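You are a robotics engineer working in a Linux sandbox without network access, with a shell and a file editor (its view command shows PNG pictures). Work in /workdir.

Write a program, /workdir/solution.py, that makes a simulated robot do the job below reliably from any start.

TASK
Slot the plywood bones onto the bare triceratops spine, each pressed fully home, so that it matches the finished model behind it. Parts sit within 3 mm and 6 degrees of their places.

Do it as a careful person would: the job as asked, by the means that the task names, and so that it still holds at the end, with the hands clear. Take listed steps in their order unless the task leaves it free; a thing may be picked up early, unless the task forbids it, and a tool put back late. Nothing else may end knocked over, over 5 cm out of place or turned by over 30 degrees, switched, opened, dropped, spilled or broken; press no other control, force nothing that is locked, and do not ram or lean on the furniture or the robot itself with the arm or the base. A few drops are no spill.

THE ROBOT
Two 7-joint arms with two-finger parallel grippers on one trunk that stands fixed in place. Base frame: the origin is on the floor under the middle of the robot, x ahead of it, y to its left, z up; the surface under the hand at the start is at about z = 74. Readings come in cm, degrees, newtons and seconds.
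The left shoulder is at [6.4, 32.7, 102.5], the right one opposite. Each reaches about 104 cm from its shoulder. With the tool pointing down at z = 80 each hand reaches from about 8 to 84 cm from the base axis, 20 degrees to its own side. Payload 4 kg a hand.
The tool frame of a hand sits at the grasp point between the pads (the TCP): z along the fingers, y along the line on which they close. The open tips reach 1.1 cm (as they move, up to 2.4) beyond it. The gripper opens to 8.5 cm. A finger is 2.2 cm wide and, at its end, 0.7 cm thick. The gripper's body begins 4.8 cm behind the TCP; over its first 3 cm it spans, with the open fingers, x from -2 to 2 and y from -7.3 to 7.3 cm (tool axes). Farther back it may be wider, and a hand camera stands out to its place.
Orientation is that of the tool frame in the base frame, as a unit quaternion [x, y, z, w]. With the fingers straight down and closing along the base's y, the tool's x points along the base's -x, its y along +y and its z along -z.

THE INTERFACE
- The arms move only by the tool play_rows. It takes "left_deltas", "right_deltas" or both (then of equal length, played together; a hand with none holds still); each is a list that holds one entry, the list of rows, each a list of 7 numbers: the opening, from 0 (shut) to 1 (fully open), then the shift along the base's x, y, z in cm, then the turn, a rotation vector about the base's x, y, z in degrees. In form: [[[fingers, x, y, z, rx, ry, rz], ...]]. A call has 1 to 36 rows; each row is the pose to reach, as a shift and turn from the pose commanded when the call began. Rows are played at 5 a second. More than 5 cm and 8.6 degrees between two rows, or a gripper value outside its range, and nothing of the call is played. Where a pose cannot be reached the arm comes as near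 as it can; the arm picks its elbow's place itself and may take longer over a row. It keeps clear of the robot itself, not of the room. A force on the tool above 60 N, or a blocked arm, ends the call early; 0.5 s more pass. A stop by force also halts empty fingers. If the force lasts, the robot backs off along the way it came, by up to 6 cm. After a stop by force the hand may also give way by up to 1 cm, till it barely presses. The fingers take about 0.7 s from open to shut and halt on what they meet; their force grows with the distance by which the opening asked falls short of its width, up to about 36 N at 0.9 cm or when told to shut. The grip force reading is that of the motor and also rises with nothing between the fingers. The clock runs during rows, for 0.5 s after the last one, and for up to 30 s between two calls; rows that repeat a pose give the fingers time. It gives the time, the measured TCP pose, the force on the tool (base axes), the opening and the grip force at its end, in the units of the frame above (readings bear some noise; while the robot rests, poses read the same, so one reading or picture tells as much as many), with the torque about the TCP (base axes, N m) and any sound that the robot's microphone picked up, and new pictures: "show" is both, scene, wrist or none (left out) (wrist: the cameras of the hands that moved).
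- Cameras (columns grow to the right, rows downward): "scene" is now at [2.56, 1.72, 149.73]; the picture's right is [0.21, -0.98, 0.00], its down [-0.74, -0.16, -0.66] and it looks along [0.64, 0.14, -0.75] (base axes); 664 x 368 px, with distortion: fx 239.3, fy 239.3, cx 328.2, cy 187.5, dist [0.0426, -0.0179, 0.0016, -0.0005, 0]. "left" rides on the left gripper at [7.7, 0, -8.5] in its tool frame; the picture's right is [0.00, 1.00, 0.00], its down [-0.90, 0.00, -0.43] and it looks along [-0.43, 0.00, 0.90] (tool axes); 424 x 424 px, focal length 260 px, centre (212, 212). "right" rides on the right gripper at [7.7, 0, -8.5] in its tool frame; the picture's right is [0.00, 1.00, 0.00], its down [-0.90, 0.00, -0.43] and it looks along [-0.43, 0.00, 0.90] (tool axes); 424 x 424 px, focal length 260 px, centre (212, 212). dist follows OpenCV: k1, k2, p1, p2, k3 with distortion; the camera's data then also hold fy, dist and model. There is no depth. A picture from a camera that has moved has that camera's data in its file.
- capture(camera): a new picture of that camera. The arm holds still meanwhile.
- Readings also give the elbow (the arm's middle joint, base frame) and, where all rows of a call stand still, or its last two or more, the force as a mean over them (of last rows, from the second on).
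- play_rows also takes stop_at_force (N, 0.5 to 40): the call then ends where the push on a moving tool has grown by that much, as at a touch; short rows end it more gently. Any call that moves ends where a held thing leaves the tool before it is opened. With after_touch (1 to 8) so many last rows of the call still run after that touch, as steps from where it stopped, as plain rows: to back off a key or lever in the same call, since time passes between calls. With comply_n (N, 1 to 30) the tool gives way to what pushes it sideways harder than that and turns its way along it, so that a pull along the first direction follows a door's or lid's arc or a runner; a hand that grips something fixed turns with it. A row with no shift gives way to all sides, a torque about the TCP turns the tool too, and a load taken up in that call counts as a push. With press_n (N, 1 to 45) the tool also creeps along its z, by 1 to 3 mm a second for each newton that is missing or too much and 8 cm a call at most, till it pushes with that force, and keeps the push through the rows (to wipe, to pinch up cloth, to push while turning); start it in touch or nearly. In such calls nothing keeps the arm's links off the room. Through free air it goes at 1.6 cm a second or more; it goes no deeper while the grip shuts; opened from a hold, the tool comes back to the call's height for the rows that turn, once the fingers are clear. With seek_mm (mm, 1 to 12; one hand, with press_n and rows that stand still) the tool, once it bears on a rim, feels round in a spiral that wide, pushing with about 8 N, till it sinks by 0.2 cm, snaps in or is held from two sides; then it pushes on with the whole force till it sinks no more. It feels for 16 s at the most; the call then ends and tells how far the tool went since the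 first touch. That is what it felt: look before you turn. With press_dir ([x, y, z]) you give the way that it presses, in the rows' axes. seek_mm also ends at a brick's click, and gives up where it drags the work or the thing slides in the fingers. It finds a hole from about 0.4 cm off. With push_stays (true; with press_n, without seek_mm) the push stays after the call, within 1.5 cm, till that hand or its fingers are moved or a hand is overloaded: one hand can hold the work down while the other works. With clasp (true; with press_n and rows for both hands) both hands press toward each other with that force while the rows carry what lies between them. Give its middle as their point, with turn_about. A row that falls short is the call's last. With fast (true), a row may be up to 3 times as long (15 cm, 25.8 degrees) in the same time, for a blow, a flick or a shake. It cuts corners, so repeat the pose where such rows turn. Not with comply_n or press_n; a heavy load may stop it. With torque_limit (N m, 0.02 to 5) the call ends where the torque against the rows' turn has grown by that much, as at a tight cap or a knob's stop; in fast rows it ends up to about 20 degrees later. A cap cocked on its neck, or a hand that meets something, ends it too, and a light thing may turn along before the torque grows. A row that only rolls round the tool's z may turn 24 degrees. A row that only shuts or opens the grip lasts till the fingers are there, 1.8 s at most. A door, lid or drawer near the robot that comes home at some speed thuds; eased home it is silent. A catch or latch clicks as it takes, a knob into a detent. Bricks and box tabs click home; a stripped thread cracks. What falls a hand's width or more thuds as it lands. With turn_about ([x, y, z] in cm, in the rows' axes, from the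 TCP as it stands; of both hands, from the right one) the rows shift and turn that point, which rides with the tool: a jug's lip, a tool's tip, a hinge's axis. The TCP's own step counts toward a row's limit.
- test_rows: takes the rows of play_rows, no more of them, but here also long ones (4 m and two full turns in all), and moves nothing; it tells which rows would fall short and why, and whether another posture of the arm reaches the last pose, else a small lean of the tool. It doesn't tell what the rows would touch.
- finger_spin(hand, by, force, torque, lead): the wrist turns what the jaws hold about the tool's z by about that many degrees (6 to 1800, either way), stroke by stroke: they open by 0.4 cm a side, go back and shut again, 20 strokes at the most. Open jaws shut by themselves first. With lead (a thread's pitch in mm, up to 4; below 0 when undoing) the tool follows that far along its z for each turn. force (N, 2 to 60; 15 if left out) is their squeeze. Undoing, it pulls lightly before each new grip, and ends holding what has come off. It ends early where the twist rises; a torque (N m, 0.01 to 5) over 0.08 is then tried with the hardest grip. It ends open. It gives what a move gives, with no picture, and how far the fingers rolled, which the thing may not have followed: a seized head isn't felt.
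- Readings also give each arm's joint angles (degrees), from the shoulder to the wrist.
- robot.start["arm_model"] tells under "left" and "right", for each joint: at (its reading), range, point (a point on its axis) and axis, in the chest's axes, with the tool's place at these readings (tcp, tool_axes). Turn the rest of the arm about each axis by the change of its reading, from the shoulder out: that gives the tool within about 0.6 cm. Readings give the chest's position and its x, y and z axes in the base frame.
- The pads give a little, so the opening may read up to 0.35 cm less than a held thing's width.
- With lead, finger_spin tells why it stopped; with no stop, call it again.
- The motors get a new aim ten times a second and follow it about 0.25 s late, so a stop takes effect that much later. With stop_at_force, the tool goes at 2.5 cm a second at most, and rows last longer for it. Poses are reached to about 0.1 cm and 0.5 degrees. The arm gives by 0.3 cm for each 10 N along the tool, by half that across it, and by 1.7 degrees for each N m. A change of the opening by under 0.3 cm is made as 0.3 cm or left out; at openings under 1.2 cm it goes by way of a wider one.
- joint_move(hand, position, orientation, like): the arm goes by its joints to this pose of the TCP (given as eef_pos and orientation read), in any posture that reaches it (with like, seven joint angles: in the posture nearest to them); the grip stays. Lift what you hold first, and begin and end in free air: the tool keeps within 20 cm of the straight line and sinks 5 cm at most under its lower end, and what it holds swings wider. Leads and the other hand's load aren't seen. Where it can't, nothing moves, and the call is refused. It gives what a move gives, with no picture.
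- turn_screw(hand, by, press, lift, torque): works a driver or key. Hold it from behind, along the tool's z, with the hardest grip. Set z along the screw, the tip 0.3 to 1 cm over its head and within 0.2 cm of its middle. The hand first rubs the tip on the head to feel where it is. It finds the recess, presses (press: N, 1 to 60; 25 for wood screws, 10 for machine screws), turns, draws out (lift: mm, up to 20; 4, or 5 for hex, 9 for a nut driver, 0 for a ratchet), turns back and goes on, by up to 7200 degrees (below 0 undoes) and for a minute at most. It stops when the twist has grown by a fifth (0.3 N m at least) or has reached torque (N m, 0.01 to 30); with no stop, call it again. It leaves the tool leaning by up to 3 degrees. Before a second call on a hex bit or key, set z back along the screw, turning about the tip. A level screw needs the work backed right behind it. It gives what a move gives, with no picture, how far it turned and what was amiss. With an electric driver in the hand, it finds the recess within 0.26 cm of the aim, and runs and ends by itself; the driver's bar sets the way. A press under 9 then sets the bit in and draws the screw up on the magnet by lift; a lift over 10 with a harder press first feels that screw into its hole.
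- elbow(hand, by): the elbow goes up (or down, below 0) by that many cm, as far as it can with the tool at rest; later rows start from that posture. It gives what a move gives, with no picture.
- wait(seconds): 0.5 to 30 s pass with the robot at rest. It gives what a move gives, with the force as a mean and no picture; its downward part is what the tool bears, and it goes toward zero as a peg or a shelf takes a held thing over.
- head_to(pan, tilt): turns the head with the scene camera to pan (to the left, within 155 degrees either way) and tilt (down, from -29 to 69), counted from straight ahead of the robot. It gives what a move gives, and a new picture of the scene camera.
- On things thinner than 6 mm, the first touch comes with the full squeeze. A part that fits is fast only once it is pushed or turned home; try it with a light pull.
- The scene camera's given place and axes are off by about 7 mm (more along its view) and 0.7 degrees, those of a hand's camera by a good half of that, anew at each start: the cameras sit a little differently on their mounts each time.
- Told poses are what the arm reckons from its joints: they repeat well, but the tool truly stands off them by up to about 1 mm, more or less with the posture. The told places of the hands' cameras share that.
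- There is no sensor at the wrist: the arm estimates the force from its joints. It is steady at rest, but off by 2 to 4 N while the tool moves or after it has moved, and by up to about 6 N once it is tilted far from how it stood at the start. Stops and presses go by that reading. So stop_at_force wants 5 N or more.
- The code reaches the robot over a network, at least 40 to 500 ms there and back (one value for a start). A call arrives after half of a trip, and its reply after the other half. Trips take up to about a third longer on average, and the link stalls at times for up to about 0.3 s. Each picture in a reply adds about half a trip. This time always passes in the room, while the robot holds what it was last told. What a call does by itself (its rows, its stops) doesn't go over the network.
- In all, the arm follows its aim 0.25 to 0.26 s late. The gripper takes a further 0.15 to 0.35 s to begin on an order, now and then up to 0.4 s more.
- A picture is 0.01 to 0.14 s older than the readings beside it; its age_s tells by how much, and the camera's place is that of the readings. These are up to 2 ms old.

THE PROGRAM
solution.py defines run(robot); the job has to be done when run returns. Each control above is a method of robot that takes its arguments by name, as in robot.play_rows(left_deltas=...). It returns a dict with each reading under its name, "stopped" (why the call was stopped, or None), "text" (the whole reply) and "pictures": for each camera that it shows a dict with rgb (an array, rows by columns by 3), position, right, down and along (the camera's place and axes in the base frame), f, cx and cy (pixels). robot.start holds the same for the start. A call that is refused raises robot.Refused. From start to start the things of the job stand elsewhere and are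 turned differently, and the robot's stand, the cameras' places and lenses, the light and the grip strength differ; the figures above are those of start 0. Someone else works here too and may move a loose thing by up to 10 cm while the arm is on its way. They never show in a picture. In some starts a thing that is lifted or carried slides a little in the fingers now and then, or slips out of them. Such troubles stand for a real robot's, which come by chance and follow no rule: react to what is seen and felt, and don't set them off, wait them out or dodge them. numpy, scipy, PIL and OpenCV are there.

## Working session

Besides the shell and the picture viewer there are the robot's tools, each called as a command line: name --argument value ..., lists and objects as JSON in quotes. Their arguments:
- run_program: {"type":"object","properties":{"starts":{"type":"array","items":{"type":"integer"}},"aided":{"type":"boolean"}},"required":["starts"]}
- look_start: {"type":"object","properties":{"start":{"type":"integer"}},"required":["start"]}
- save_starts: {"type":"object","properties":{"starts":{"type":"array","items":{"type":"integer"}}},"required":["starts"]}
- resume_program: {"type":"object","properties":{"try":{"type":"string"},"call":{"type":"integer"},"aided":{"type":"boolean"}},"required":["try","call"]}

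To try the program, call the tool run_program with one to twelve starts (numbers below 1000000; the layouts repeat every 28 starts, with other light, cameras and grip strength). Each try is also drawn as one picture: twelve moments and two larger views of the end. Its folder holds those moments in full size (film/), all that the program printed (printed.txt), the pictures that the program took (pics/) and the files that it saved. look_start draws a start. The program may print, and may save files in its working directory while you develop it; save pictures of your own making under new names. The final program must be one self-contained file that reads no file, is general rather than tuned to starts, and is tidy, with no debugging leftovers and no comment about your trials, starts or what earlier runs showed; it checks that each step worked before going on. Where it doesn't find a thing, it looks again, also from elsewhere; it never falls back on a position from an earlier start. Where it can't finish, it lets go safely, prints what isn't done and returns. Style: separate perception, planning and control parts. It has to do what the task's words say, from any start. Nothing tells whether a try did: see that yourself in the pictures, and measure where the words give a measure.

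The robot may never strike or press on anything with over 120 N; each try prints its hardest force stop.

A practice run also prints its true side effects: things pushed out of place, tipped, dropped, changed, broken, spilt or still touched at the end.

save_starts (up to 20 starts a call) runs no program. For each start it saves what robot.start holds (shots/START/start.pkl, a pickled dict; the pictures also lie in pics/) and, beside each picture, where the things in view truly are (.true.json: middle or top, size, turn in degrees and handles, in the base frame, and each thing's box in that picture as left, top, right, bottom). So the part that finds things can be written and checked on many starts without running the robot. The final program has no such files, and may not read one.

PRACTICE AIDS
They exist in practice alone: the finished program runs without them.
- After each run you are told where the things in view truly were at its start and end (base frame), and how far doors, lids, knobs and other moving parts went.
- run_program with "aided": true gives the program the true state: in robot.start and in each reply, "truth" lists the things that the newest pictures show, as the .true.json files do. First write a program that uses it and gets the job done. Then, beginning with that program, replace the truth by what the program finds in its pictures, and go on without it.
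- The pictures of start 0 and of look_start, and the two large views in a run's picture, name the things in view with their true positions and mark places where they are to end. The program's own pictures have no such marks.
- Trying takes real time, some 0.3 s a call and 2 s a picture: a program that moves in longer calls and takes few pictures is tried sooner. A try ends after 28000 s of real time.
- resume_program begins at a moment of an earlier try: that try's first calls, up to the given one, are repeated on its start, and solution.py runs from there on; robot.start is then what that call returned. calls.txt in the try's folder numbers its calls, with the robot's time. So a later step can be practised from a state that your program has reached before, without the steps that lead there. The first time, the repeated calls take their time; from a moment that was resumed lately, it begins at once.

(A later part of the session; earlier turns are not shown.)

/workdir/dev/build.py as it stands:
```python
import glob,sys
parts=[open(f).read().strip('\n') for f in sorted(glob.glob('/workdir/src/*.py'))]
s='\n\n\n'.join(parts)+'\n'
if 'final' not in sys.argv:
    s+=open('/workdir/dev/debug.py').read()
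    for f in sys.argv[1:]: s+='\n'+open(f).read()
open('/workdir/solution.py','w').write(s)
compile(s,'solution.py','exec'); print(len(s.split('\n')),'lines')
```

run_program --starts '[237,238,239,240,241,242,243,244,245,246,247,248]'

```text
start 237: the program ran to its end; ended at 634 s after 248 calls; force stops 0; side effects: none; picture: runs/047_start237/film.png
truly, at the start (base frame, cm): dinosaur spine middle [64.3, -0.3, 80.8], turned -104.0 degrees; middle rib middle [69.3, 34.0, 78.1], turned 175.0 degrees; long rib middle [73.8, 34.4, 78.9], turned 175.0 degrees; short rib middle [64.9, 34.4, 77.4], turned 175.0 degrees; brown hip bone middle [73.0, 24.9, 77.3], turned 175.0 degrees; green hind leg middle [55.8, -24.1, 79.6], turned -91.0 degrees; green hind leg middle [55.7, -32.1, 79.6], turned -91.0 degrees; yellow shoulder bone middle [68.6, 25.3, 77.3], turned 175.0 degrees; blue foreleg middle [50.8, -24.1, 79.3], turned -91.0 degrees; blue foreleg middle [50.7, -32.1, 79.3], turned -91.0 degrees; orange frill middle [64.2, 25.1, 77.7], turned 175.0 degrees; bone holder middle [68.9, 29.2, 74.9], turned -95.0 degrees; leg holder middle [53.3, -28.1, 74.9], turned -91.0 degrees
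truly, at the end (base frame, cm): dinosaur spine middle [64.3, -0.3, 80.8], turned -104.0 degrees; middle rib middle [65.1, 3.1, 85.4], turned 77.0 degrees; long rib middle [64.5, 0.4, 84.6], turned 76.0 degrees; short rib middle [63.8, -2.3, 85.8], turned 77.0 degrees; brown hip bone middle [65.8, 5.8, 86.1], turned -103.0 degrees; green hind leg middle [69.4, 5.9, 81.8], turned -103.0 degrees; green hind leg middle [62.6, 7.5, 81.8], turned -103.0 degrees; yellow shoulder bone middle [63.1, -5.0, 85.6], turned -104.0 degrees; blue foreleg middle [59.5, -5.2, 81.4], turned -103.0 degrees; blue foreleg middle [66.3, -6.8, 81.4], turned -104.0 degrees; orange frill middle [62.4, -8.4, 86.1], turned -103.0 degrees; leg holder middle [53.2, -28.1, 74.9], turned -91.0 degrees

start 238: the program ran to its end; ended at 839 s after 275 calls; force stops 0; side effects: none; picture: runs/047_start238/film.png
truly, at the start (base frame, cm): dinosaur spine middle [71.1, -2.4, 80.8], turned -66.0 degrees; middle rib middle [68.1, 35.8, 78.1], turned 165.0 degrees; long rib middle [72.5, 35.3, 78.9], turned 165.0 degrees; short rib middle [63.8, 36.9, 77.4], turned 165.0 degrees; brown hip bone middle [70.1, 26.1, 77.3], turned 165.0 degrees; green hind leg middle [60.2, -29.2, 79.6], turned -102.0 degrees; green hind leg middle [58.5, -37.0, 79.6], turned -102.0 degrees; yellow shoulder bone middle [65.8, 27.2, 77.3], turned 165.0 degrees; blue foreleg middle [55.3, -28.1, 79.3], turned -102.0 degrees; blue foreleg middle [53.6, -36.0, 79.3], turned -102.0 degrees; orange frill middle [61.4, 27.9, 77.7], turned 165.0 degrees; bone holder middle [66.8, 31.1, 74.9], turned -105.0 degrees; leg holder middle [56.9, -32.6, 74.9], turned -102.0 degrees
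truly, at the end (base frame, cm): dinosaur spine middle [67.2, -2.6, 80.8], turned -86.0 degrees; middle rib middle [67.0, 1.0, 85.4], turned 94.0 degrees; long rib middle [67.1, -1.8, 84.6], turned 94.0 degrees; short rib middle [67.3, -4.6, 85.8], turned 94.0 degrees; brown hip bone middle [66.8, 3.8, 86.1], turned -86.0 degrees; green hind leg middle [70.2, 4.8, 81.8], turned -86.0 degrees; green hind leg middle [63.2, 4.4, 81.8], turned -86.0 degrees; yellow shoulder bone middle [67.5, -7.4, 85.6], turned 93.0 degrees; blue foreleg middle [71.0, -8.1, 81.4], turned -87.0 degrees; blue foreleg middle [64.1, -8.6, 81.4], turned -86.0 degrees; orange frill middle [67.7, -10.8, 86.1], turned 93.0 degrees; leg holder middle [54.7, -28.9, 74.9], turned -83.0 degrees

start 239: the program ran to its end; ended at 816 s after 323 calls; force stops 0; side effects: none; picture: runs/047_start239/film.png
truly, at the start (base frame, cm): dinosaur spine middle [61.6, -7.6, 80.8], turned -76.0 degrees; middle rib middle [58.9, 29.4, 78.1], turned -178.0 degrees; long rib middle [63.3, 30.3, 78.9], turned -178.0 degrees; short rib middle [54.6, 29.2, 77.4], turned -178.0 degrees; brown hip bone middle [63.7, 20.8, 77.3], turned -178.0 degrees; green hind leg middle [68.8, -32.7, 79.6], turned -91.0 degrees; green hind leg middle [68.7, -40.7, 79.6], turned -91.0 degrees; yellow shoulder bone middle [59.3, 20.6, 77.3], turned -178.0 degrees; blue foreleg middle [63.8, -32.6, 79.3], turned -91.0 degrees; blue foreleg middle [63.7, -40.6, 79.3], turned -91.0 degrees; orange frill middle [55.0, 19.9, 77.7], turned -178.0 degrees; bone holder middle [59.2, 24.6, 74.9], turned -88.0 degrees; leg holder middle [66.3, -36.7, 74.9], turned -91.0 degrees
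truly, at the end (base frame, cm): dinosaur spine middle [61.7, -7.6, 80.8], turned -75.0 degrees; middle rib middle [60.8, -4.2, 85.4], turned -75.0 degrees; long rib middle [61.5, -6.9, 84.6], turned -75.0 degrees; short rib middle [62.2, -9.6, 85.8], turned -75.0 degrees; brown hip bone middle [60.1, -1.5, 86.1], turned -75.0 degrees; green hind leg middle [63.3, 0.2, 81.8], turned -76.0 degrees; green hind leg middle [56.5, -1.6, 81.8], turned -75.0 degrees; yellow shoulder bone middle [62.9, -12.3, 85.6], turned -75.0 degrees; blue foreleg middle [59.8, -14.2, 81.4], turned -75.0 degrees; blue foreleg middle [66.5, -12.3, 81.4], turned -75.0 degrees; orange frill middle [63.8, -15.6, 86.1], turned 105.0 degrees
foreleg: it has not snapped home

start 240: the program ran to its end; ended at 1090 s after 288 calls; force stops 0; side effects: none; picture: runs/047_start240/film.png
truly, at the start (base frame, cm): dinosaur spine middle [59.7, -12.2, 80.8], turned 156.0 degrees; middle rib middle [70.0, 19.0, 78.1], turned 159.0 degrees; long rib middle [74.3, 18.1, 78.9], turned 159.0 degrees; short rib middle [65.9, 20.5, 77.4], turned 159.0 degrees; brown hip bone middle [71.0, 9.2, 77.3], turned 159.0 degrees; green hind leg middle [60.6, -33.4, 79.6], turned -72.0 degrees; green hind leg middle [63.0, -41.0, 79.6], turned -72.0 degrees; yellow shoulder bone middle [66.9, 10.7, 77.3], turned 159.0 degrees; blue foreleg middle [55.8, -34.9, 79.3], turned -72.0 degrees; blue foreleg middle [58.2, -42.5, 79.3], turned -72.0 degrees; orange frill middle [62.6, 11.8, 77.7], turned 159.0 degrees; bone holder middle [68.3, 14.5, 74.9], turned -111.0 degrees; leg holder middle [59.4, -37.9, 74.9], turned -72.0 degrees
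truly, at the end (base frame, cm): dinosaur spine middle [59.7, -12.2, 80.8], turned 156.0 degrees; middle rib middle [63.0, -13.7, 85.4], turned 156.0 degrees; long rib middle [60.4, -12.5, 84.6], turned -25.0 degrees; short rib middle [57.9, -11.4, 85.8], turned 155.0 degrees; brown hip bone middle [65.5, -14.8, 86.1], turned 156.0 degrees; green hind leg middle [64.9, -18.4, 81.8], turned 156.0 degrees; green hind leg middle [67.7, -12.0, 81.8], turned 156.0 degrees; yellow shoulder bone middle [55.3, -10.2, 85.6], turned 155.0 degrees; blue foreleg middle [53.0, -13.0, 81.4], turned 155.0 degrees; blue foreleg middle [55.9, -6.6, 81.4], turned 156.0 degrees; orange frill middle [52.2, -8.8, 86.1], turned 155.0 degrees; leg holder middle [59.3, -37.9, 74.9], turned -72.0 degrees
short rib: it is no longer over its slot

start 241: the program ran to its end; ended at 627 s after 240 calls; force stops 0; side effects: none; picture: runs/047_start241/film.png
truly, at the start (base frame, cm): dinosaur spine middle [51.6, -4.2, 80.8], turned -26.0 degrees; middle rib middle [54.2, 37.0, 78.1], turned -170.0 degrees; long rib middle [58.4, 38.5, 78.9], turned -170.0 degrees; short rib middle [49.8, 36.2, 77.4], turned -170.0 degrees; brown hip bone middle [60.1, 29.2, 77.3], turned -170.0 degrees; green hind leg middle [56.3, -32.3, 79.6], turned -120.0 degrees; green hind leg middle [52.3, -39.2, 79.6], turned -120.0 degrees; yellow shoulder bone middle [55.7, 28.4, 77.3], turned -170.0 degrees; blue foreleg middle [52.0, -29.8, 79.3], turned -120.0 degrees; blue foreleg middle [47.9, -36.7, 79.3], turned -120.0 degrees; orange frill middle [51.5, 27.1, 77.7], turned -170.0 degrees; bone holder middle [55.0, 32.3, 74.9], turned -80.0 degrees; leg holder middle [52.1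, -34.5, 74.9], turned -120.0 degrees
truly, at the end (base frame, cm): dinosaur spine middle [51.7, -4.2, 80.8], turned -26.0 degrees; middle rib middle [48.5, -2.7, 85.4], turned 155.0 degrees; long rib middle [51.0, -3.9, 84.6], turned -26.0 degrees; short rib middle [53.5, -5.1, 85.8], turned 154.0 degrees; brown hip bone middle [45.9, -1.5, 86.1], turned 154.0 degrees; green hind leg middle [43.6, -4.3, 81.8], turned -25.0 degrees; green hind leg middle [46.7, 2.0, 81.8], turned -26.0 degrees; yellow shoulder bone middle [56.0, -6.3, 85.6], turned 154.0 degrees; blue foreleg middle [55.4, -9.9, 81.4], turned -26.0 degrees; blue foreleg middle [58.4, -3.6, 81.4], turned -25.0 degrees; orange frill middle [59.1, -7.8, 86.1], turned 155.0 degrees; leg holder middle [52.1, -34.5, 74.9], turned -120.0 degrees; bone holder middle [55.0, 32.3, 74.9], turned -80.0 degrees

start 242: the program ran to its end; ended at 704 s after 247 calls; force stops 0; side effects: none; picture: runs/047_start242/film.png
truly, at the start (base frame, cm): dinosaur spine middle [57.2, -15.2, 80.8], turned -155.0 degrees; middle rib middle [60.2, 17.8, 78.1], turned -153.0 degrees; long rib middle [63.8, 20.5, 78.9], turned -153.0 degrees; short rib middle [56.3, 15.8, 77.4], turned -153.0 degrees; brown hip bone middle [68.2, 12.0, 77.3], turned -153.0 degrees; green hind leg middle [64.7, -37.5, 79.6], turned -117.0 degrees; green hind leg middle [61.0, -44.6, 79.6], turned -117.0 degrees; yellow shoulder bone middle [64.3, 10.0, 77.3], turned -153.0 degrees; blue foreleg middle [60.2, -35.2, 79.3], turned -117.0 degrees; blue foreleg middle [56.6, -42.3, 79.3], turned -117.0 degrees; orange frill middle [60.6, 7.5, 77.7], turned -153.0 degrees; bone holder middle [62.4, 13.6,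 74.9], turned -63.0 degrees; leg holder middle [60.6, -39.8, 74.9], turned -117.0 degrees
truly, at the end (base frame, cm): dinosaur spine middle [57.2, -15.2, 80.8], turned -155.0 degrees; middle rib middle [60.4, -13.7, 85.4], turned -155.0 degrees; long rib middle [57.9, -14.9, 84.6], turned -155.0 degrees; short rib middle [55.3, -16.1, 85.8], turned -155.0 degrees; brown hip bone middle [62.9, -12.5, 86.1], turned -155.0 degrees; green hind leg middle [62.2, -9.0, 81.8], turned -155.0 degrees; green hind leg middle [65.2, -15.3, 81.8], turned -155.0 degrees; yellow shoulder bone middle [52.8, -17.2, 85.6], turned -155.0 degrees; blue foreleg middle [50.5, -14.5, 81.4], turned -155.0 degrees; blue foreleg middle [53.4, -20.8, 81.4], turned -155.0 degrees; orange frill middle [49.7, -18.7, 86.1], turned -155.0 degrees; leg holder middle [60.6, -39.9, 74.9], turned -117.0 degrees

start 243: the program ran to its end; ended at 641 s after 267 calls; force stops 0; side effects: none; picture: runs/047_start243/film.png
truly, at the start (base frame, cm): dinosaur spine middle [68.0, -2.4, 80.8], turned -128.0 degrees; middle rib middle [69.8, 36.4, 78.1], turned 162.0 degrees; long rib middle [74.2, 35.7, 78.9], turned 162.0 degrees; short rib middle [65.6, 37.7, 77.4], turned 162.0 degrees; brown hip bone middle [71.3, 26.7, 77.3], turned 162.0 degrees; green hind leg middle [59.4, -26.7, 79.6], turned -91.0 degrees; green hind leg middle [59.3, -34.7, 79.6], turned -91.0 degrees; yellow shoulder bone middle [67.1, 28.0, 77.3], turned 162.0 degrees; blue foreleg middle [54.4, -26.6, 79.3], turned -91.0 degrees; blue foreleg middle [54.3, -34.6, 79.3], turned -91.0 degrees; orange frill middle [62.8, 28.9, 77.7], turned 162.0 degrees; bone holder middle [68.4, 31.8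, 74.9], turned -108.0 degrees; leg holder middle [56.8, -30.6, 74.9], turned -91.0 degrees
truly, at the end (base frame, cm): dinosaur spine middle [68.0, -2.4, 80.8], turned -128.0 degrees; middle rib middle [70.2, 0.4, 85.4], turned 52.0 degrees; long rib middle [68.5, -1.8, 84.6], turned 52.0 degrees; short rib middle [66.7, -4.0, 85.8], turned 52.0 degrees; brown hip bone middle [71.9, 2.6, 86.1], turned 53.0 degrees; green hind leg middle [75.2, 1.2, 81.8], turned -127.0 degrees; green hind leg middle [69.6, 5.4, 81.8], turned -127.0 degrees; yellow shoulder bone middle [65.0, -6.3, 85.6], turned 52.0 degrees; blue foreleg middle [61.7, -4.9, 81.4], turned -127.0 degrees; blue foreleg middle [67.2, -9.2, 81.4], turned -128.0 degrees; orange frill middle [63.0, -9.0, 86.1], turned 53.0 degrees; leg holder middle [56.7, -30.6, 74.9], turned -91.0 degrees

start 244: the program ran to its end; ended at 649 s after 266 calls; force stops 0; side effects: none; picture: runs/047_start244/film.png
truly, at the start (base frame, cm): dinosaur spine middle [65.3, 0.3, 80.8], turned -102.0 degrees; middle rib middle [60.4, 37.3, 78.1], turned 154.0 degrees; long rib middle [64.7, 36.0, 78.9], turned 154.0 degrees; short rib middle [56.4, 39.2, 77.4], turned 154.0 degrees; brown hip bone middle [60.5, 27.4, 77.3], turned 154.0 degrees; green hind leg middle [76.2, -30.7, 79.6], turned -108.0 degrees; green hind leg middle [73.7, -38.3, 79.6], turned -108.0 degrees; yellow shoulder bone middle [56.6, 29.3, 77.3], turned 154.0 degrees; blue foreleg middle [71.5, -29.1, 79.3], turned -108.0 degrees; blue foreleg middle [68.9, -36.7, 79.3], turned -108.0 degrees; orange frill middle [52.4, 30.8, 77.7], turned 154.0 degrees; bone holder middle [58.3, 32.9, 74.9], turned -116.0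 degrees
truly, at the end (base frame, cm): dinosaur spine middle [65.3, 0.3, 80.8], turned -102.0 degrees; middle rib middle [66.0, 3.8, 85.4], turned 78.0 degrees; long rib middle [65.4, 1.1, 84.6], turned 78.0 degrees; short rib middle [64.8, -1.7, 85.8], turned 77.0 degrees; brown hip bone middle [66.6, 6.5, 86.1], turned 78.0 degrees; green hind leg middle [63.4, 8.1, 81.8], turned -102.0 degrees; green hind leg middle [70.2, 6.6, 81.8], turned -103.0 degrees; yellow shoulder bone middle [64.2, -4.4, 85.6], turned 77.0 degrees; blue foreleg middle [60.6, -4.6, 81.4], turned -102.0 degrees; blue foreleg middle [67.4, -6.1, 81.4], turned -103.0 degrees; orange frill middle [63.5, -7.7, 86.1], turned 78.0 degrees; bone holder middle [58.3, 32.9, 74.9], turned -117.0 degrees

start 245: the program ran to its end; ended at 689 s after 273 calls; force stops 0; side effects: none; picture: runs/047_start245/film.png
truly, at the start (base frame, cm): dinosaur spine middle [62.6, -4.7, 80.8], turned 99.0 degrees; middle rib middle [72.2, 29.7, 78.1], turned 180.0 degrees; long rib middle [76.6, 30.4, 78.9], turned 180.0 degrees; short rib middle [67.8, 29.7, 77.4], turned 180.0 degrees; brown hip bone middle [76.5, 20.9, 77.3], turned 180.0 degrees; green hind leg middle [66.7, -30.8, 79.6], turned -114.0 degrees; green hind leg middle [63.4, -38.1, 79.6], turned -114.0 degrees; yellow shoulder bone middle [72.1, 20.9, 77.3], turned 180.0 degrees; blue foreleg middle [62.1, -28.7, 79.3], turned -114.0 degrees; blue foreleg middle [58.9, -36.1, 79.3], turned -114.0 degrees; orange frill middle [67.7, 20.4, 77.7], turned 180.0 degrees; leg holder middle [62.8, -33.4, 74.9], turned -114.0 degrees
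truly, at the end (base frame, cm): dinosaur spine middle [62.6, -4.7, 80.8], turned 99.0 degrees; middle rib middle [63.2, -8.2, 85.4], turned -81.0 degrees; long rib middle [62.7, -5.4, 84.6], turned -81.0 degrees; short rib middle [62.3, -2.7, 85.8], turned -81.0 degrees; brown hip bone middle [63.6, -11.0, 86.1], turned -81.0 degrees; green hind leg middle [67.2, -11.3, 81.8], turned 100.0 degrees; green hind leg middle [60.3, -12.4, 81.8], turned 99.0 degrees; yellow shoulder bone middle [61.9, 0.1, 85.6], turned -81.0 degrees; blue foreleg middle [65.2, 1.6, 81.4], turned 99.0 degrees; blue foreleg middle [58.3, 0.5, 81.4], turned 99.0 degrees; orange frill middle [61.3, 3.5, 86.1], turned -81.0 degrees; leg holder middle [62.7, -33.4, 74.9], turned -114.0 degrees
middle rib: the piece slipped out of the left hand

start 246: the program ran to its end; ended at 671 s after 256 calls; force stops 0; side effects: none; picture: runs/047_start246/film.png
truly, at the start (base frame, cm): dinosaur spine middle [51.9, 10.3, 80.8], turned -123.0 degrees; middle rib middle [53.1, 45.7, 78.1], turned 155.0 degrees; long rib middle [57.3, 44.5, 78.9], turned 155.0 degrees; short rib middle [49.1, 47.6, 77.4], turned 155.0 degrees; brown hip bone middle [53.3, 35.9, 77.3], turned 155.0 degrees; green hind leg middle [60.4, -21.9, 79.6], turned -124.0 degrees; green hind leg middle [55.9, -28.5, 79.6], turned -124.0 degrees; yellow shoulder bone middle [49.3, 37.8, 77.3], turned 155.0 degrees; blue foreleg middle [56.3, -19.0, 79.3], turned -124.0 degrees; blue foreleg middle [51.8, -25.7, 79.3], turned -124.0 degrees; orange frill middle [45.1, 39.2, 77.7], turned 155.0 degrees; bone holder middle [51.0, 41.4, 74.9], turned -115.0 degrees; leg holder middle [56.1, -23.7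, 74.9], turned -124.0 degrees
truly, at the end (base frame, cm): dinosaur spine middle [51.9, 10.3, 80.8], turned -123.0 degrees; middle rib middle [53.8, 13.3, 85.4], turned 58.0 degrees; long rib middle [52.3, 10.9, 84.6], turned 58.0 degrees; short rib middle [50.8, 8.6, 85.8], turned 58.0 degrees; brown hip bone middle [55.3, 15.6, 86.1], turned 57.0 degrees; green hind leg middle [52.9, 18.2, 81.8], turned -123.0 degrees; green hind leg middle [58.7, 14.3, 81.9], turned -123.0 degrees; yellow shoulder bone middle [49.3, 6.2, 85.6], turned 58.0 degrees; blue foreleg middle [45.8, 7.3, 81.4], turned -122.0 degrees; blue foreleg middle [51.7, 3.5, 81.4], turned -123.0 degrees; orange frill middle [47.4, 3.3, 86.1], turned 58.0 degrees; bone holder middle [50.8, 41.4, 74.9], turned -115.0 degrees

start 247: the program ran to its end; ended at 658 s after 275 calls; force stops 0; side effects: none; picture: runs/047_start247/film.png
truly, at the start (base frame, cm): dinosaur spine middle [69.1, 0.8, 80.8], turned 82.0 degrees; middle rib middle [74.9, 39.6, 78.1], turned 149.0 degrees; long rib middle [79.0, 37.9, 78.9], turned 149.0 degrees; short rib middle [71.1, 41.9, 77.4], turned 149.0 degrees; brown hip bone middle [74.1, 29.8, 77.3], turned 149.0 degrees; green hind leg middle [74.8, -28.3, 79.6], turned -111.0 degrees; green hind leg middle [71.9, -35.8, 79.6], turned -111.0 degrees; yellow shoulder bone middle [70.3, 32.1, 77.3], turned 149.0 degrees; blue foreleg middle [70.2, -26.5, 79.3], turned -111.0 degrees; blue foreleg middle [67.2, -33.9, 79.3], turned -111.0 degrees; orange frill middle [66.3, 33.9, 77.7], turned 149.0 degrees; leg holder middle [71.0, -31.1, 74.9], turned -111.0 degrees; bone holder middle [72.4, 35.5, 74.9], turned -121.0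 degrees
truly, at the end (base frame, cm): dinosaur spine middle [65.3, -1.0, 80.8], turned 62.0 degrees; middle rib middle [63.7, -4.2, 85.4], turned 62.0 degrees; long rib middle [65.0, -1.7, 84.6], turned 62.0 degrees; short rib middle [66.3, 0.8, 85.8], turned 62.0 degrees; brown hip bone middle [62.3, -6.6, 86.1], turned 62.0 degrees; green hind leg middle [65.0, -9.0, 81.8], turned 62.0 degrees; green hind leg middle [58.8, -5.7, 81.8], turned 62.0 degrees; yellow shoulder bone middle [67.6, 3.2, 85.6], turned 62.0 degrees; blue foreleg middle [71.2, 2.4, 81.4], turned 62.0 degrees; blue foreleg middle [65.0, 5.7, 81.4], turned 62.0 degrees; orange frill middle [69.2, 6.2, 86.1], turned 62.0 degrees

start 248: the program ran to its end; ended at 648 s after 249 calls; force stops 0; side effects: none; picture: runs/047_start248/film.png
truly, at the start (base frame, cm): dinosaur spine middle [61.1, -3.7, 80.8], turned 143.0 degrees; middle rib middle [52.5, 28.3, 78.1], turned -147.0 degrees; long rib middle [55.8, 31.3, 78.9], turned -147.0 degrees; short rib middle [48.8, 25.9, 77.4], turned -147.0 degrees; brown hip bone middle [61.0, 23.2, 77.3], turned -147.0 degrees; green hind leg middle [59.1, -29.2, 79.6], turned -114.0 degrees; green hind leg middle [55.9, -36.4, 79.6], turned -114.0 degrees; yellow shoulder bone middle [57.3, 20.9, 77.3], turned -147.0 degrees; blue foreleg middle [54.6, -27.1, 79.3], turned -114.0 degrees; blue foreleg middle [51.3, -34.4, 79.3], turned -114.0 degrees; orange frill middle [53.8, 18.1, 77.7], turned -147.0 degrees; leg holder middle [55.2, -31.7, 74.9], turned -114.0 degrees; bone holder middle [55.1, 24.3, 74.9], turned -57.0 degrees
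truly, at the end (base frame, cm): dinosaur spine middle [57.9, -1.8, 80.8], turned 142.0 degrees; middle rib middle [60.8, -3.9, 85.4], turned 143.0 degrees; long rib middle [58.5, -2.2, 84.6], turned 143.0 degrees; short rib middle [56.3, -0.5, 85.8], turned 143.0 degrees; brown hip bone middle [63.0, -5.6, 86.1], turned 143.0 degrees; green hind leg middle [65.8, -3.4, 81.8], turned 142.0 degrees; green hind leg middle [61.5, -8.9, 81.8], turned 142.0 degrees; yellow shoulder bone middle [54.1, 1.2, 85.6], turned 142.0 degrees; blue foreleg middle [55.5, 4.6, 81.4], turned 142.0 degrees; blue foreleg middle [51.2, -1.0, 81.4], turned 142.0 degrees; orange frill middle [51.4, 3.3, 86.1], turned 142.0 degrees; leg holder middle [55.2, -31.7, 74.9], turned -114.0 degrees
```

```bash
cd /workdir && cat > dev/end047.txt <<'EOF'
237: 64.3 -0.3 80.8 -104; 65.1 3.1 85.4 77; 64.5 0.4 84.6 76; 63.8 -2.3 85.8 77; 65.8 5.8 86.1 -103; 69.4 5.9 81.8 -103; 62.6 7.5 81.8 -103; 63.1 -5.0 85.6 -104; 59.5 -5.2 81.4 -103; 66.3 -6.8 81.4 -104; 62.4 -8.4 86.1 -103
238: 67.2 -2.6 80.8 -86; 67.0 1.0 85.4 94; 67.1 -1.8 84.6 94; 67.3 -4.6 85.8 94; 66.8 3.8 86.1 -86; 70.2 4.8 81.8 -86; 63.2 4.4 81.8 -86; 67.5 -7.4 85.6 93; 71.0 -8.1 81.4 -87; 64.1 -8.6 81.4 -86; 67.7 -10.8 86.1 93
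239: 61.7 -7.6 80.8 -75; 60.8 -4.2 85.4 -75; 61.5 -6.9 84.6 -75; 62.2 -9.6 85.8 -75; 60.1 -1.5 86.1 -75; 63.3 0.2 81.8 -76; 56.5 -1.6 81.8 -75; 62.9 -12.3 85.6 -75; 59.8 -14.2 81.4 -75; 66.5 -12.3 81.4 -75; 63.8 -15.6 86.1 105
240: 59.7 -12.2 80.8 156; 63.0 -13.7 85.4 156; 60.4 -12.5 84.6 -25; 57.9 -11.4 85.8 155; 65.5 -14.8 86.1 156; 64.9 -18.4 81.8 156; 67.7 -12.0 81.8 156; 55.3 -10.2 85.6 155; 53.0 -13.0 81.4 155; 55.9 -6.6 81.4 156; 52.2 -8.8 86.1 155
241: 51.7 -4.2 80.8 -26; 48.5 -2.7 85.4 155; 51.0 -3.9 84.6 -26; 53.5 -5.1 85.8 154; 45.9 -1.5 86.1 154; 43.6 -4.3 81.8 -25; 46.7 2.0 81.8 -26; 56.0 -6.3 85.6 154; 55.4 -9.9 81.4 -26; 58.4 -3.6 81.4 -25; 59.1 -7.8 86.1 155
242: 57.2 -15.2 80.8 -155; 60.4 -13.7 85.4 -155; 57.9 -14.9 84.6 -155; 55.3 -16.1 85.8 -155; 62.9 -12.5 86.1 -155; 62.2 -9.0 81.8 -155; 65.2 -15.3 81.8 -155; 52.8 -17.2 85.6 -155; 50.5 -14.5 81.4 -155; 53.4 -20.8 81.4 -155; 49.7 -18.7 86.1 -155
243: 68.0 -2.4 80.8 -128; 70.2 0.4 85.4 52; 68.5 -1.8 84.6 52; 66.7 -4.0 85.8 52; 71.9 2.6 86.1 53; 75.2 1.2 81.8 -127; 69.6 5.4 81.8 -127; 65.0 -6.3 85.6 52; 61.7 -4.9 81.4 -127; 67.2 -9.2 81.4 -128; 63.0 -9.0 86.1 53
244: 65.3 0.3 80.8 -102; 66.0 3.8 85.4 78; 65.4 1.1 84.6 78; 64.8 -1.7 85.8 77; 66.6 6.5 86.1 78; 63.4 8.1 81.8 -102; 70.2 6.6 81.8 -103; 64.2 -4.4 85.6 77; 60.6 -4.6 81.4 -102; 67.4 -6.1 81.4 -103; 63.5 -7.7 86.1 78
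245: 62.6 -4.7 80.8 99; 63.2 -8.2 85.4 -81; 62.7 -5.4 84.6 -81; 62.3 -2.7 85.8 -81; 63.6 -11.0 86.1 -81; 67.2 -11.3 81.8 100; 60.3 -12.4 81.8 99; 61.9 0.1 85.6 -81; 65.2 1.6 81.4 99; 58.3 0.5 81.4 99; 61.3 3.5 86.1 -81
246: 51.9 10.3 80.8 -123; 53.8 13.3 85.4 58; 52.3 10.9 84.6 58; 50.8 8.6 85.8 58; 55.3 15.6 86.1 57; 52.9 18.2 81.8 -123; 58.7 14.3 81.9 -123; 49.3 6.2 85.6 58; 45.8 7.3 81.4 -122; 51.7 3.5 81.4 -123; 47.4 3.3 86.1 58
247: 65.3 -1.0 80.8 62; 63.7 -4.2 85.4 62; 65.0 -1.7 84.6 62; 66.3 0.8 85.8 62; 62.3 -6.6 86.1 62; 65.0 -9.0 81.8 62; 58.8 -5.7 81.8 62; 67.6 3.2 85.6 62; 71.2 2.4 81.4 62; 65.0 5.7 81.4 62; 69.2 6.2 86.1 62
248: 57.9 -1.8 80.8 142; 60.8 -3.9 85.4 143; 58.5 -2.2 84.6 143; 56.3 -0.5 85.8 143; 63.0 -5.6 86.1 143; 65.8 -3.4 81.8 142; 61.5 -8.9 81.8 142; 54.1 1.2 85.6 142; 55.5 4.6 81.4 142; 51.2 -1.0 81.4 142; 51.4 3.3 86.1 142
EOF
python3 dev/check.py dev/end047.txt; cat dev/check.py; for s in 239 240 245; do ls runs/047_start$s | tr '\n' ' '; cat runs/047_start$s/printed.txt; done
```

```text
237 worst 1.4 mm (fore), 1 deg legs on both sides True
238 worst 1.0 mm (fore), 1 deg legs on both sides True
239 worst 1.5 mm (hind), 1 deg legs on both sides True
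240 worst 0.8 mm (mid), 1 deg legs on both sides True
241 worst 1.4 mm (hind), 1 deg legs on both sides True
242 worst 1.1 mm (hind), 0 deg legs on both sides True
243 worst 1.3 mm (hind), 1 deg legs on both sides True
244 worst 1.3 mm (fore), 1 deg legs on both sides True
245 worst 0.7 mm (fore), 1 deg legs on both sides True
246 worst 2.3 mm (hind), 1 deg legs on both sides True
247 worst 1.1 mm (fore), 0 deg legs on both sides True
248 worst 1.5 mm (hip), 1 deg legs on both sides True
"""End poses as told after each run: spine, mid, long, short, hip, hind, hind, shoulder, fore, fore, frill (x y z yaw)."""
import sys, numpy as np
WANT = {  # in the spine's frame (x from its middle, |y|, z)
 'mid':(-3.555,0,85.4),'long':(-0.755,0,84.6),'short':(2.045,0,85.8),'hip':(-6.355,0,86.1),'hind':(-7.26,3.5,81.8),
 'shoulder':(4.845,0,85.6),'fore':(5.775,3.5,81.4),'frill':(8.245,0,86.1)}
NAMES=['mid','long','short','hip','hind','hind','shoulder','fore','fore','frill']
for line in open(sys.argv[1]):
    start,rest=line.split(':'); v=np.array(rest.replace(';',' ').split(),float).reshape(11,4)
    a=np.radians(v[0,3]); R=np.array([[np.cos(a),np.sin(a)],[-np.sin(a),np.cos(a)]])
    errs,angs,sides=[],[],{}
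    for n,p in zip(NAMES,v[1:]):
        xy=R@(p[:2]-v[0,:2]); w=WANT[n]
        errs.append(np.linalg.norm([xy[0]-w[0],abs(xy[1])-w[1],p[2]-w[2]]))
        per=360 if n in('hind','fore') else 180
        angs.append(abs((p[3]-v[0,3]+per/2)%per-per/2)); sides.setdefault(n,[]).append(np.sign(xy[1]))
    print(start,'worst %.1f mm (%s), %d deg'%(10*max(errs),NAMES[int(np.argmax(errs))],max(angs)),'legs on both sides',sum(sides['hind'])==0==sum(sides['fore']))
calls.txt film film.png pics printed.txt solution.py foreleg: it has not snapped home
calls.txt film film.png pics printed.txt solution.py short rib: it is no longer over its slot
calls.txt film film.png pics printed.txt solution.py middle rib: the piece slipped out of the left hand
```

View /workdir/runs/047_start240/film.png

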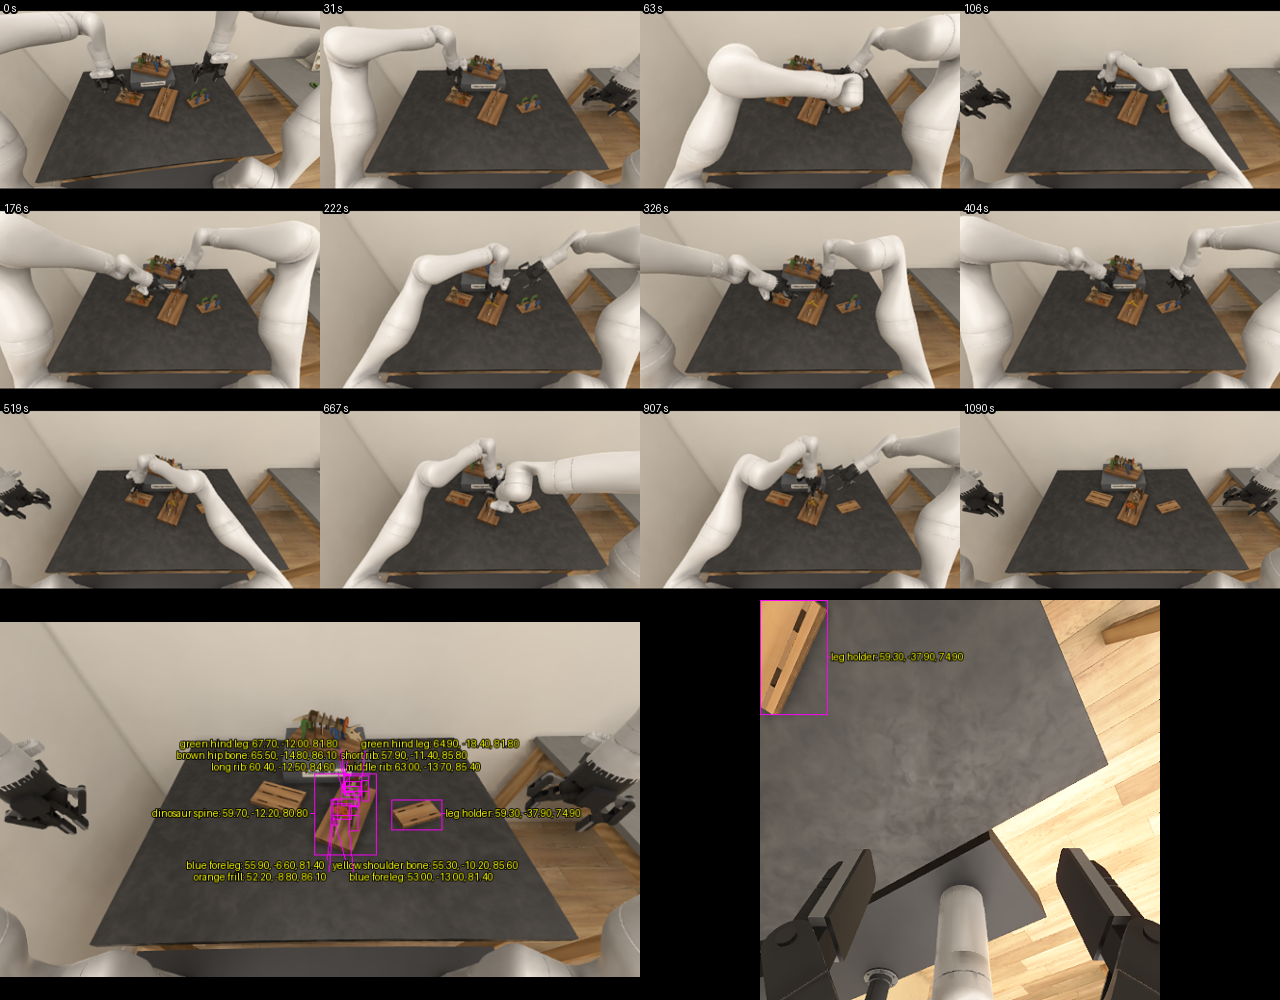

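```bash
cd /workdir && awk 'NR>=195' runs/047_start240/calls.txt | awk '{printf "%s:%s:%s ", $1,$2,substr($4,1,4)}'; echo; ls runs/047_start240/pics | grep png | tail -50 | tr '\n' ' '; cat runs/047_start240/pics/$(ls runs/047_start240/pics | grep json | tail -1)
```

```text
195:649.7:capt 196:656.3:play 197:656.5:capt 198:656.8:capt 199:662.6:play 200:663.7:play 201:664.7:play 202:665.8:play 203:666.9:play 204:669.4:play 205:670.9:play 206:672.7:play 207:672.9:capt 208:675.2:play 209:680.8:join 210:685.5:play 211:687.8:play 212:688.0:capt 213:690.7:play 214:697.2:play 215:698.8:play 216:700.5:play 217:706.8:play 218:709.1:play 219:712.1:play 220:712.3:capt 221:712.5:capt 222:746.9:play 223:747.1:capt 224:747.3:capt 225:781.1:play 226:788.4:play 227:790.5:play 228:792.1:play 229:792.2:capt 230:792.5:capt 231:798.7:play 232:798.8:capt 233:799.1:capt 234:833.1:play 235:834.2:play 236:835.3:play 237:837.0:play 238:838.6:play 239:838.8:capt 240:839.1:capt 241:871.4:play 242:872.3:play 243:873.8:play 244:874.2:capt 245:874.4:capt 246:907.3:play 247:908.1:play 248:909.6:play 249:909.9:capt 250:910.2:capt 251:942.0:play 252:942.2:capt 253:942.5:capt 254:975.2:play 255:976.1:play 256:977.4:play 257:977.6:capt 258:977.8:capt 259:1012.0:play 260:1013.1:play 261:1014.2:play 262:1015.9:play 263:1017.3:play 264:1019.2:play 265:1019.4:capt 266:1026.2:play 267:1028.3:play 268:1028.5:capt 269:1031.3:play 270:1038.2:play 271:1039.9:play 272:1041.6:play 273:1045.8:play 274:1048.3:play 275:1048.5:capt 276:1048.7:capt 277:1061.7:play 278:1061.9:capt 279:1062.2:capt 280:1072.7:play 281:1073.8:play 282:1074.9:play 283:1076.4:play 284:1077.8:play 285:1079.9:play 286:1080.1:capt 287:1086.7:play 288:1089.8:play 
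150_right.png 157_right.png 158_left.png 161_right.png 162_left.png 169_left.png 171_right.png 180_right.png 181_left.png 184_right.png 185_left.png 191_left.png 194_right.png 202_right.png 203_left.png 206_right.png 207_left.png 217_left.png 219_left.png 230_left.png 231_right.png 233_left.png 234_right.png 244_right.png 249_left.png 258_left.png 259_right.png 262_left.png 263_right.png 269_left.png 270_right.png 272_left.png 273_right.png 280_left.png 281_right.png 285_left.png 286_right.png 291_left.png 292_right.png 294_left.png 295_right.png 300_left.png 301_right.png 308_right.png 312_left.png 319_left.png 320_right.png 322_left.png 323_right.png 330_right.png {"position": [68.25, -29.8, 102.81], "right": [-0.7292, -0.6685, -0.1462], "down": [-0.4464, 0.303, 0.842], "along": [-0.5186, 0.6793, -0.5194], "f": 260.5, "cx": 212.0, "cy": 212.0, "age_s": 0.033}
```

```bash
cd /workdir && python3 -c "
import cv2,numpy as np
d='runs/047_start240/pics/'
ims=[]
for n in ['249_left','258_left','259_right','262_left','263_right','269_left','270_right','272_left','273_right','280_left','281_right','285_left','286_right','294_left','295_right','308_right']:
    im=cv2.imread(d+n+'.png')
    im=cv2.resize(im[80:360,72:352],None,fx=1.35,fy=1.35,interpolation=cv2.INTER_CUBIC)
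    cv2.putText(im,n,(5,20),0,0.6,(0,0,255),2); ims.append(im)
cv2.imwrite('v/a.png',np.vstack([np.hstack(ims[i:i+4]) for i in range(0,16,4)]))
"
```

```text
(no output)
```

View /workdir/v/a.png

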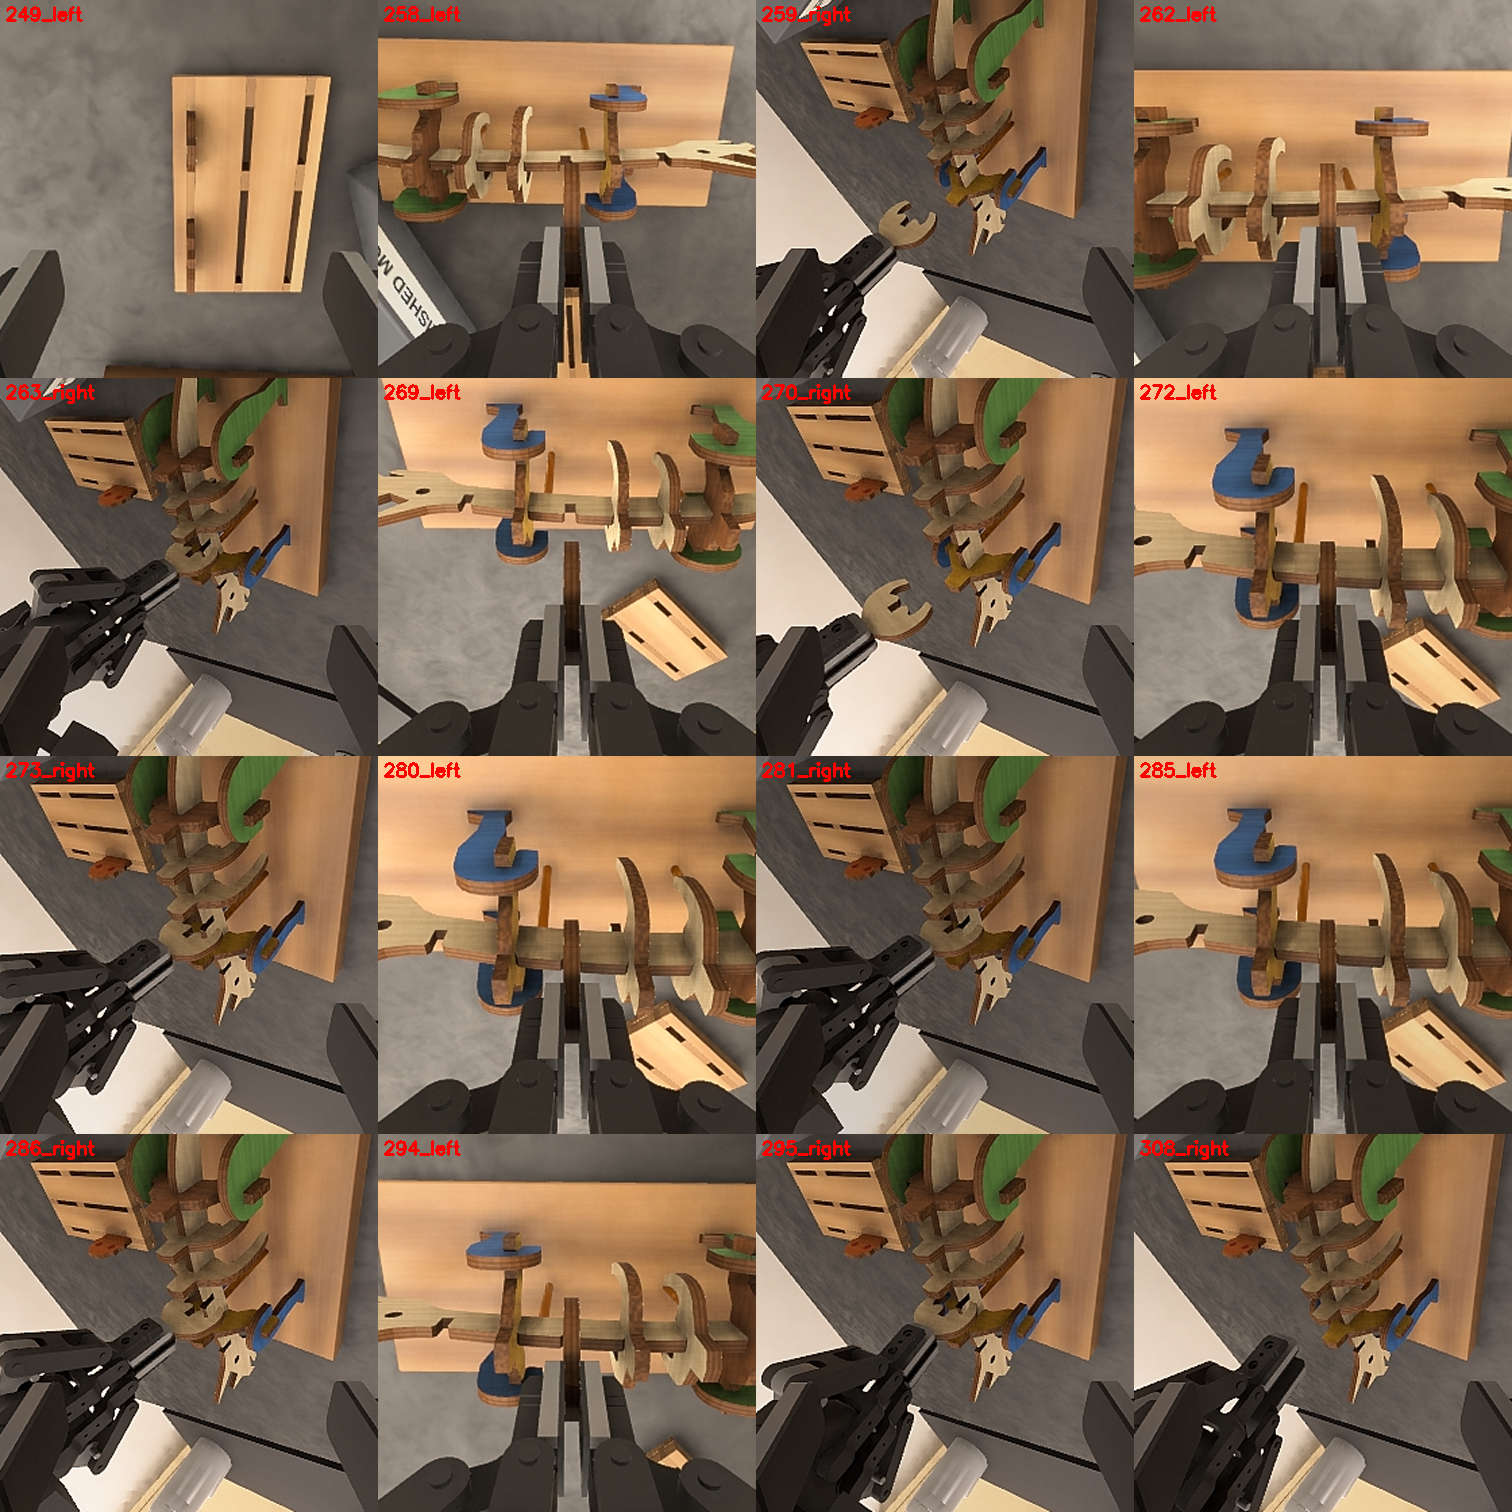

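```bash
cd /workdir && python3 dev/build.py && tail -3 solution.py
```

```text
2998 lines
        print("done", sum(s.done for s in job.steps), "CPU", round(_time.process_time()), "calls", _STATE["n"], "t", job.rig.reading["t"])
        if not _STATE.get("replay"):
            _pickle.dump((robot.start, _LOG), open("log.pkl", "wb"))
```

run_program --starts '[240,239]' --aided true

```text
start 240: the program ran to its end; ended at 1688 s after 425 calls; force stops 1, the hardest at 60 N; side effects: none; picture: runs/048_start240/film.png
truly, at the start (base frame, cm): dinosaur spine middle [59.7, -12.2, 80.8], turned 156.0 degrees; middle rib middle [70.0, 19.0, 78.1], turned 159.0 degrees; long rib middle [74.3, 18.1, 78.9], turned 159.0 degrees; short rib middle [65.9, 20.5, 77.4], turned 159.0 degrees; brown hip bone middle [71.0, 9.2, 77.3], turned 159.0 degrees; green hind leg middle [60.6, -33.4, 79.6], turned -72.0 degrees; green hind leg middle [63.0, -41.0, 79.6], turned -72.0 degrees; yellow shoulder bone middle [66.9, 10.7, 77.3], turned 159.0 degrees; blue foreleg middle [55.8, -34.9, 79.3], turned -72.0 degrees; blue foreleg middle [58.2, -42.5, 79.3], turned -72.0 degrees; orange frill middle [62.6, 11.8, 77.7], turned 159.0 degrees; bone holder middle [68.3, 14.5, 74.9], turned -111.0 degrees; leg holder middle [59.4, -37.9, 74.9], turned -72.0 degrees
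truly, at the end (base frame, cm): dinosaur spine middle [59.7, -12.2, 80.8], turned 156.0 degrees; middle rib middle [62.9, -13.6, 85.4], turned 157.0 degrees; long rib middle [60.4, -12.5, 84.6], turned -25.0 degrees; short rib middle [57.8, -11.3, 85.8], turned -25.0 degrees; brown hip bone middle [65.5, -14.8, 86.1], turned 156.0 degrees; green hind leg middle [64.8, -18.4, 81.8], turned 156.0 degrees; green hind leg middle [67.7, -12.0, 81.8], turned 156.0 degrees; yellow shoulder bone middle [55.3, -10.2, 85.6], turned 155.0 degrees; blue foreleg middle [52.9, -13.0, 81.4], turned 155.0 degrees; blue foreleg middle [55.9, -6.6, 81.4], turned 155.0 degrees; orange frill middle [52.2, -8.8, 86.1], turned 155.0 degrees; leg holder middle [59.2, -38.0, 74.9], turned -72.0 degrees
hind leg: it is no longer over its slot
hind leg: it and its place are not both to be seen
hind leg: the left arm did not get to its goal
hind leg: the left arm did not get to its goal
hind leg: the left arm did not get to its goal
hind leg: the left arm did not get to its goal
hind leg: the left arm did not get to its goal
hind leg: the left arm did not get to its goal
hind leg: the left arm did not get to its goal
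short rib: it has not snapped home
hind leg: the left arm did not get to its goal
hind leg: the left arm did not get to its goal
done 10 CPU 735 calls 425 t 1688.1

start 239: the program ran to its end; ended at 627 s after 256 calls; force stops 0; side effects: none; picture: runs/048_start239/film.png
truly, at the start (base frame, cm): dinosaur spine middle [61.6, -7.6, 80.8], turned -76.0 degrees; middle rib middle [58.9, 29.4, 78.1], turned -178.0 degrees; long rib middle [63.3, 30.3, 78.9], turned -178.0 degrees; short rib middle [54.6, 29.2, 77.4], turned -178.0 degrees; brown hip bone middle [63.7, 20.8, 77.3], turned -178.0 degrees; green hind leg middle [68.8, -32.7, 79.6], turned -91.0 degrees; green hind leg middle [68.7, -40.7, 79.6], turned -91.0 degrees; yellow shoulder bone middle [59.3, 20.6, 77.3], turned -178.0 degrees; blue foreleg middle [63.8, -32.6, 79.3], turned -91.0 degrees; blue foreleg middle [63.7, -40.6, 79.3], turned -91.0 degrees; orange frill middle [55.0, 19.9, 77.7], turned -178.0 degrees; bone holder middle [59.2, 24.6, 74.9], turned -88.0 degrees; leg holder middle [66.3, -36.7, 74.9], turned -91.0 degrees
truly, at the end (base frame, cm): dinosaur spine middle [61.6, -7.6, 80.8], turned -76.0 degrees; middle rib middle [60.7, -4.2, 85.4], turned -76.0 degrees; long rib middle [61.4, -6.9, 84.6], turned -75.0 degrees; short rib middle [62.1, -9.6, 85.8], turned -75.0 degrees; brown hip bone middle [60.0, -1.5, 86.1], turned -76.0 degrees; green hind leg middle [63.2, 0.2, 81.8], turned -76.0 degrees; green hind leg middle [56.4, -1.5, 81.8], turned -76.0 degrees; yellow shoulder bone middle [62.8, -12.3, 85.6], turned -75.0 degrees; blue foreleg middle [59.7, -14.1, 81.4], turned -75.0 degrees; blue foreleg middle [66.5, -12.4,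 81.4], turned -75.0 degrees; orange frill middle [63.7, -15.6, 86.1], turned 105.0 degrees
done 10 CPU 96 calls 256 t 626.6
```

```bash
cd /workdir && cp final_run047.py solution.py && grep -n -E "PRINT|CRASH|STOP (A|a|f)|force" runs/048_start240/trace.txt | cut -c1-200 | head -40
```

```text
295:PRINT hind leg: it is no longer over its slot
336:PRINT hind leg: it and its place are not both to be seen
369:PRINT hind leg: the left arm did not get to its goal
385:PRINT hind leg: the left arm did not get to its goal
401:PRINT hind leg: the left arm did not get to its goal
417:PRINT hind leg: the left arm did not get to its goal
432:PRINT hind leg: the left arm did not get to its goal
447:PRINT hind leg: the left arm did not get to its goal
463:PRINT hind leg: the left arm did not get to its goal
704:      #204 t813 r 16r [ 62.61 -14.17  90.7 ] F [-1.9  0.1  1.1] gap 0.59 [-14, 43, -38, 85, 7, 43, 50] STOP stopped in row 14 (right hand): the force on the tool changed by as much as was asked; t
891:      #262 t1058 l 16r [ 58.35 -10.44  91.1 ] F [ 0.5  0.1 -0.2] gap 0.59 [26, 59, -23, 40, 5, 79, 76] STOP stopped in row 11 (left hand): the force on the tool changed by as much as was asked; th
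914:      #267 t1094 l 16r [ 58.15 -10.56  90.33] F [0.3 0.3 0.3] gap 0.59 [27, 59, -22, 41, 6, 79, 75] STOP stopped in row 13 (left hand): the force on the tool changed by as much as was asked; the c
924:      #277 t1105 l 13r [ 58.02 -10.69  89.05] F [-0.7  0.2  4.4] gap 0.59 [26, 58, -23, 47, 6, 72, 76] STOP stopped in row 4 (left hand): the force on the tool passed its limit at 60 N (the readin
945:PRINT short rib: it has not snapped home
1219:PRINT hind leg: the left arm did not get to its goal
1236:PRINT hind leg: the left arm did not get to its goal
1373:PRINT done 10 CPU 735 calls 425 t 1688.1
```

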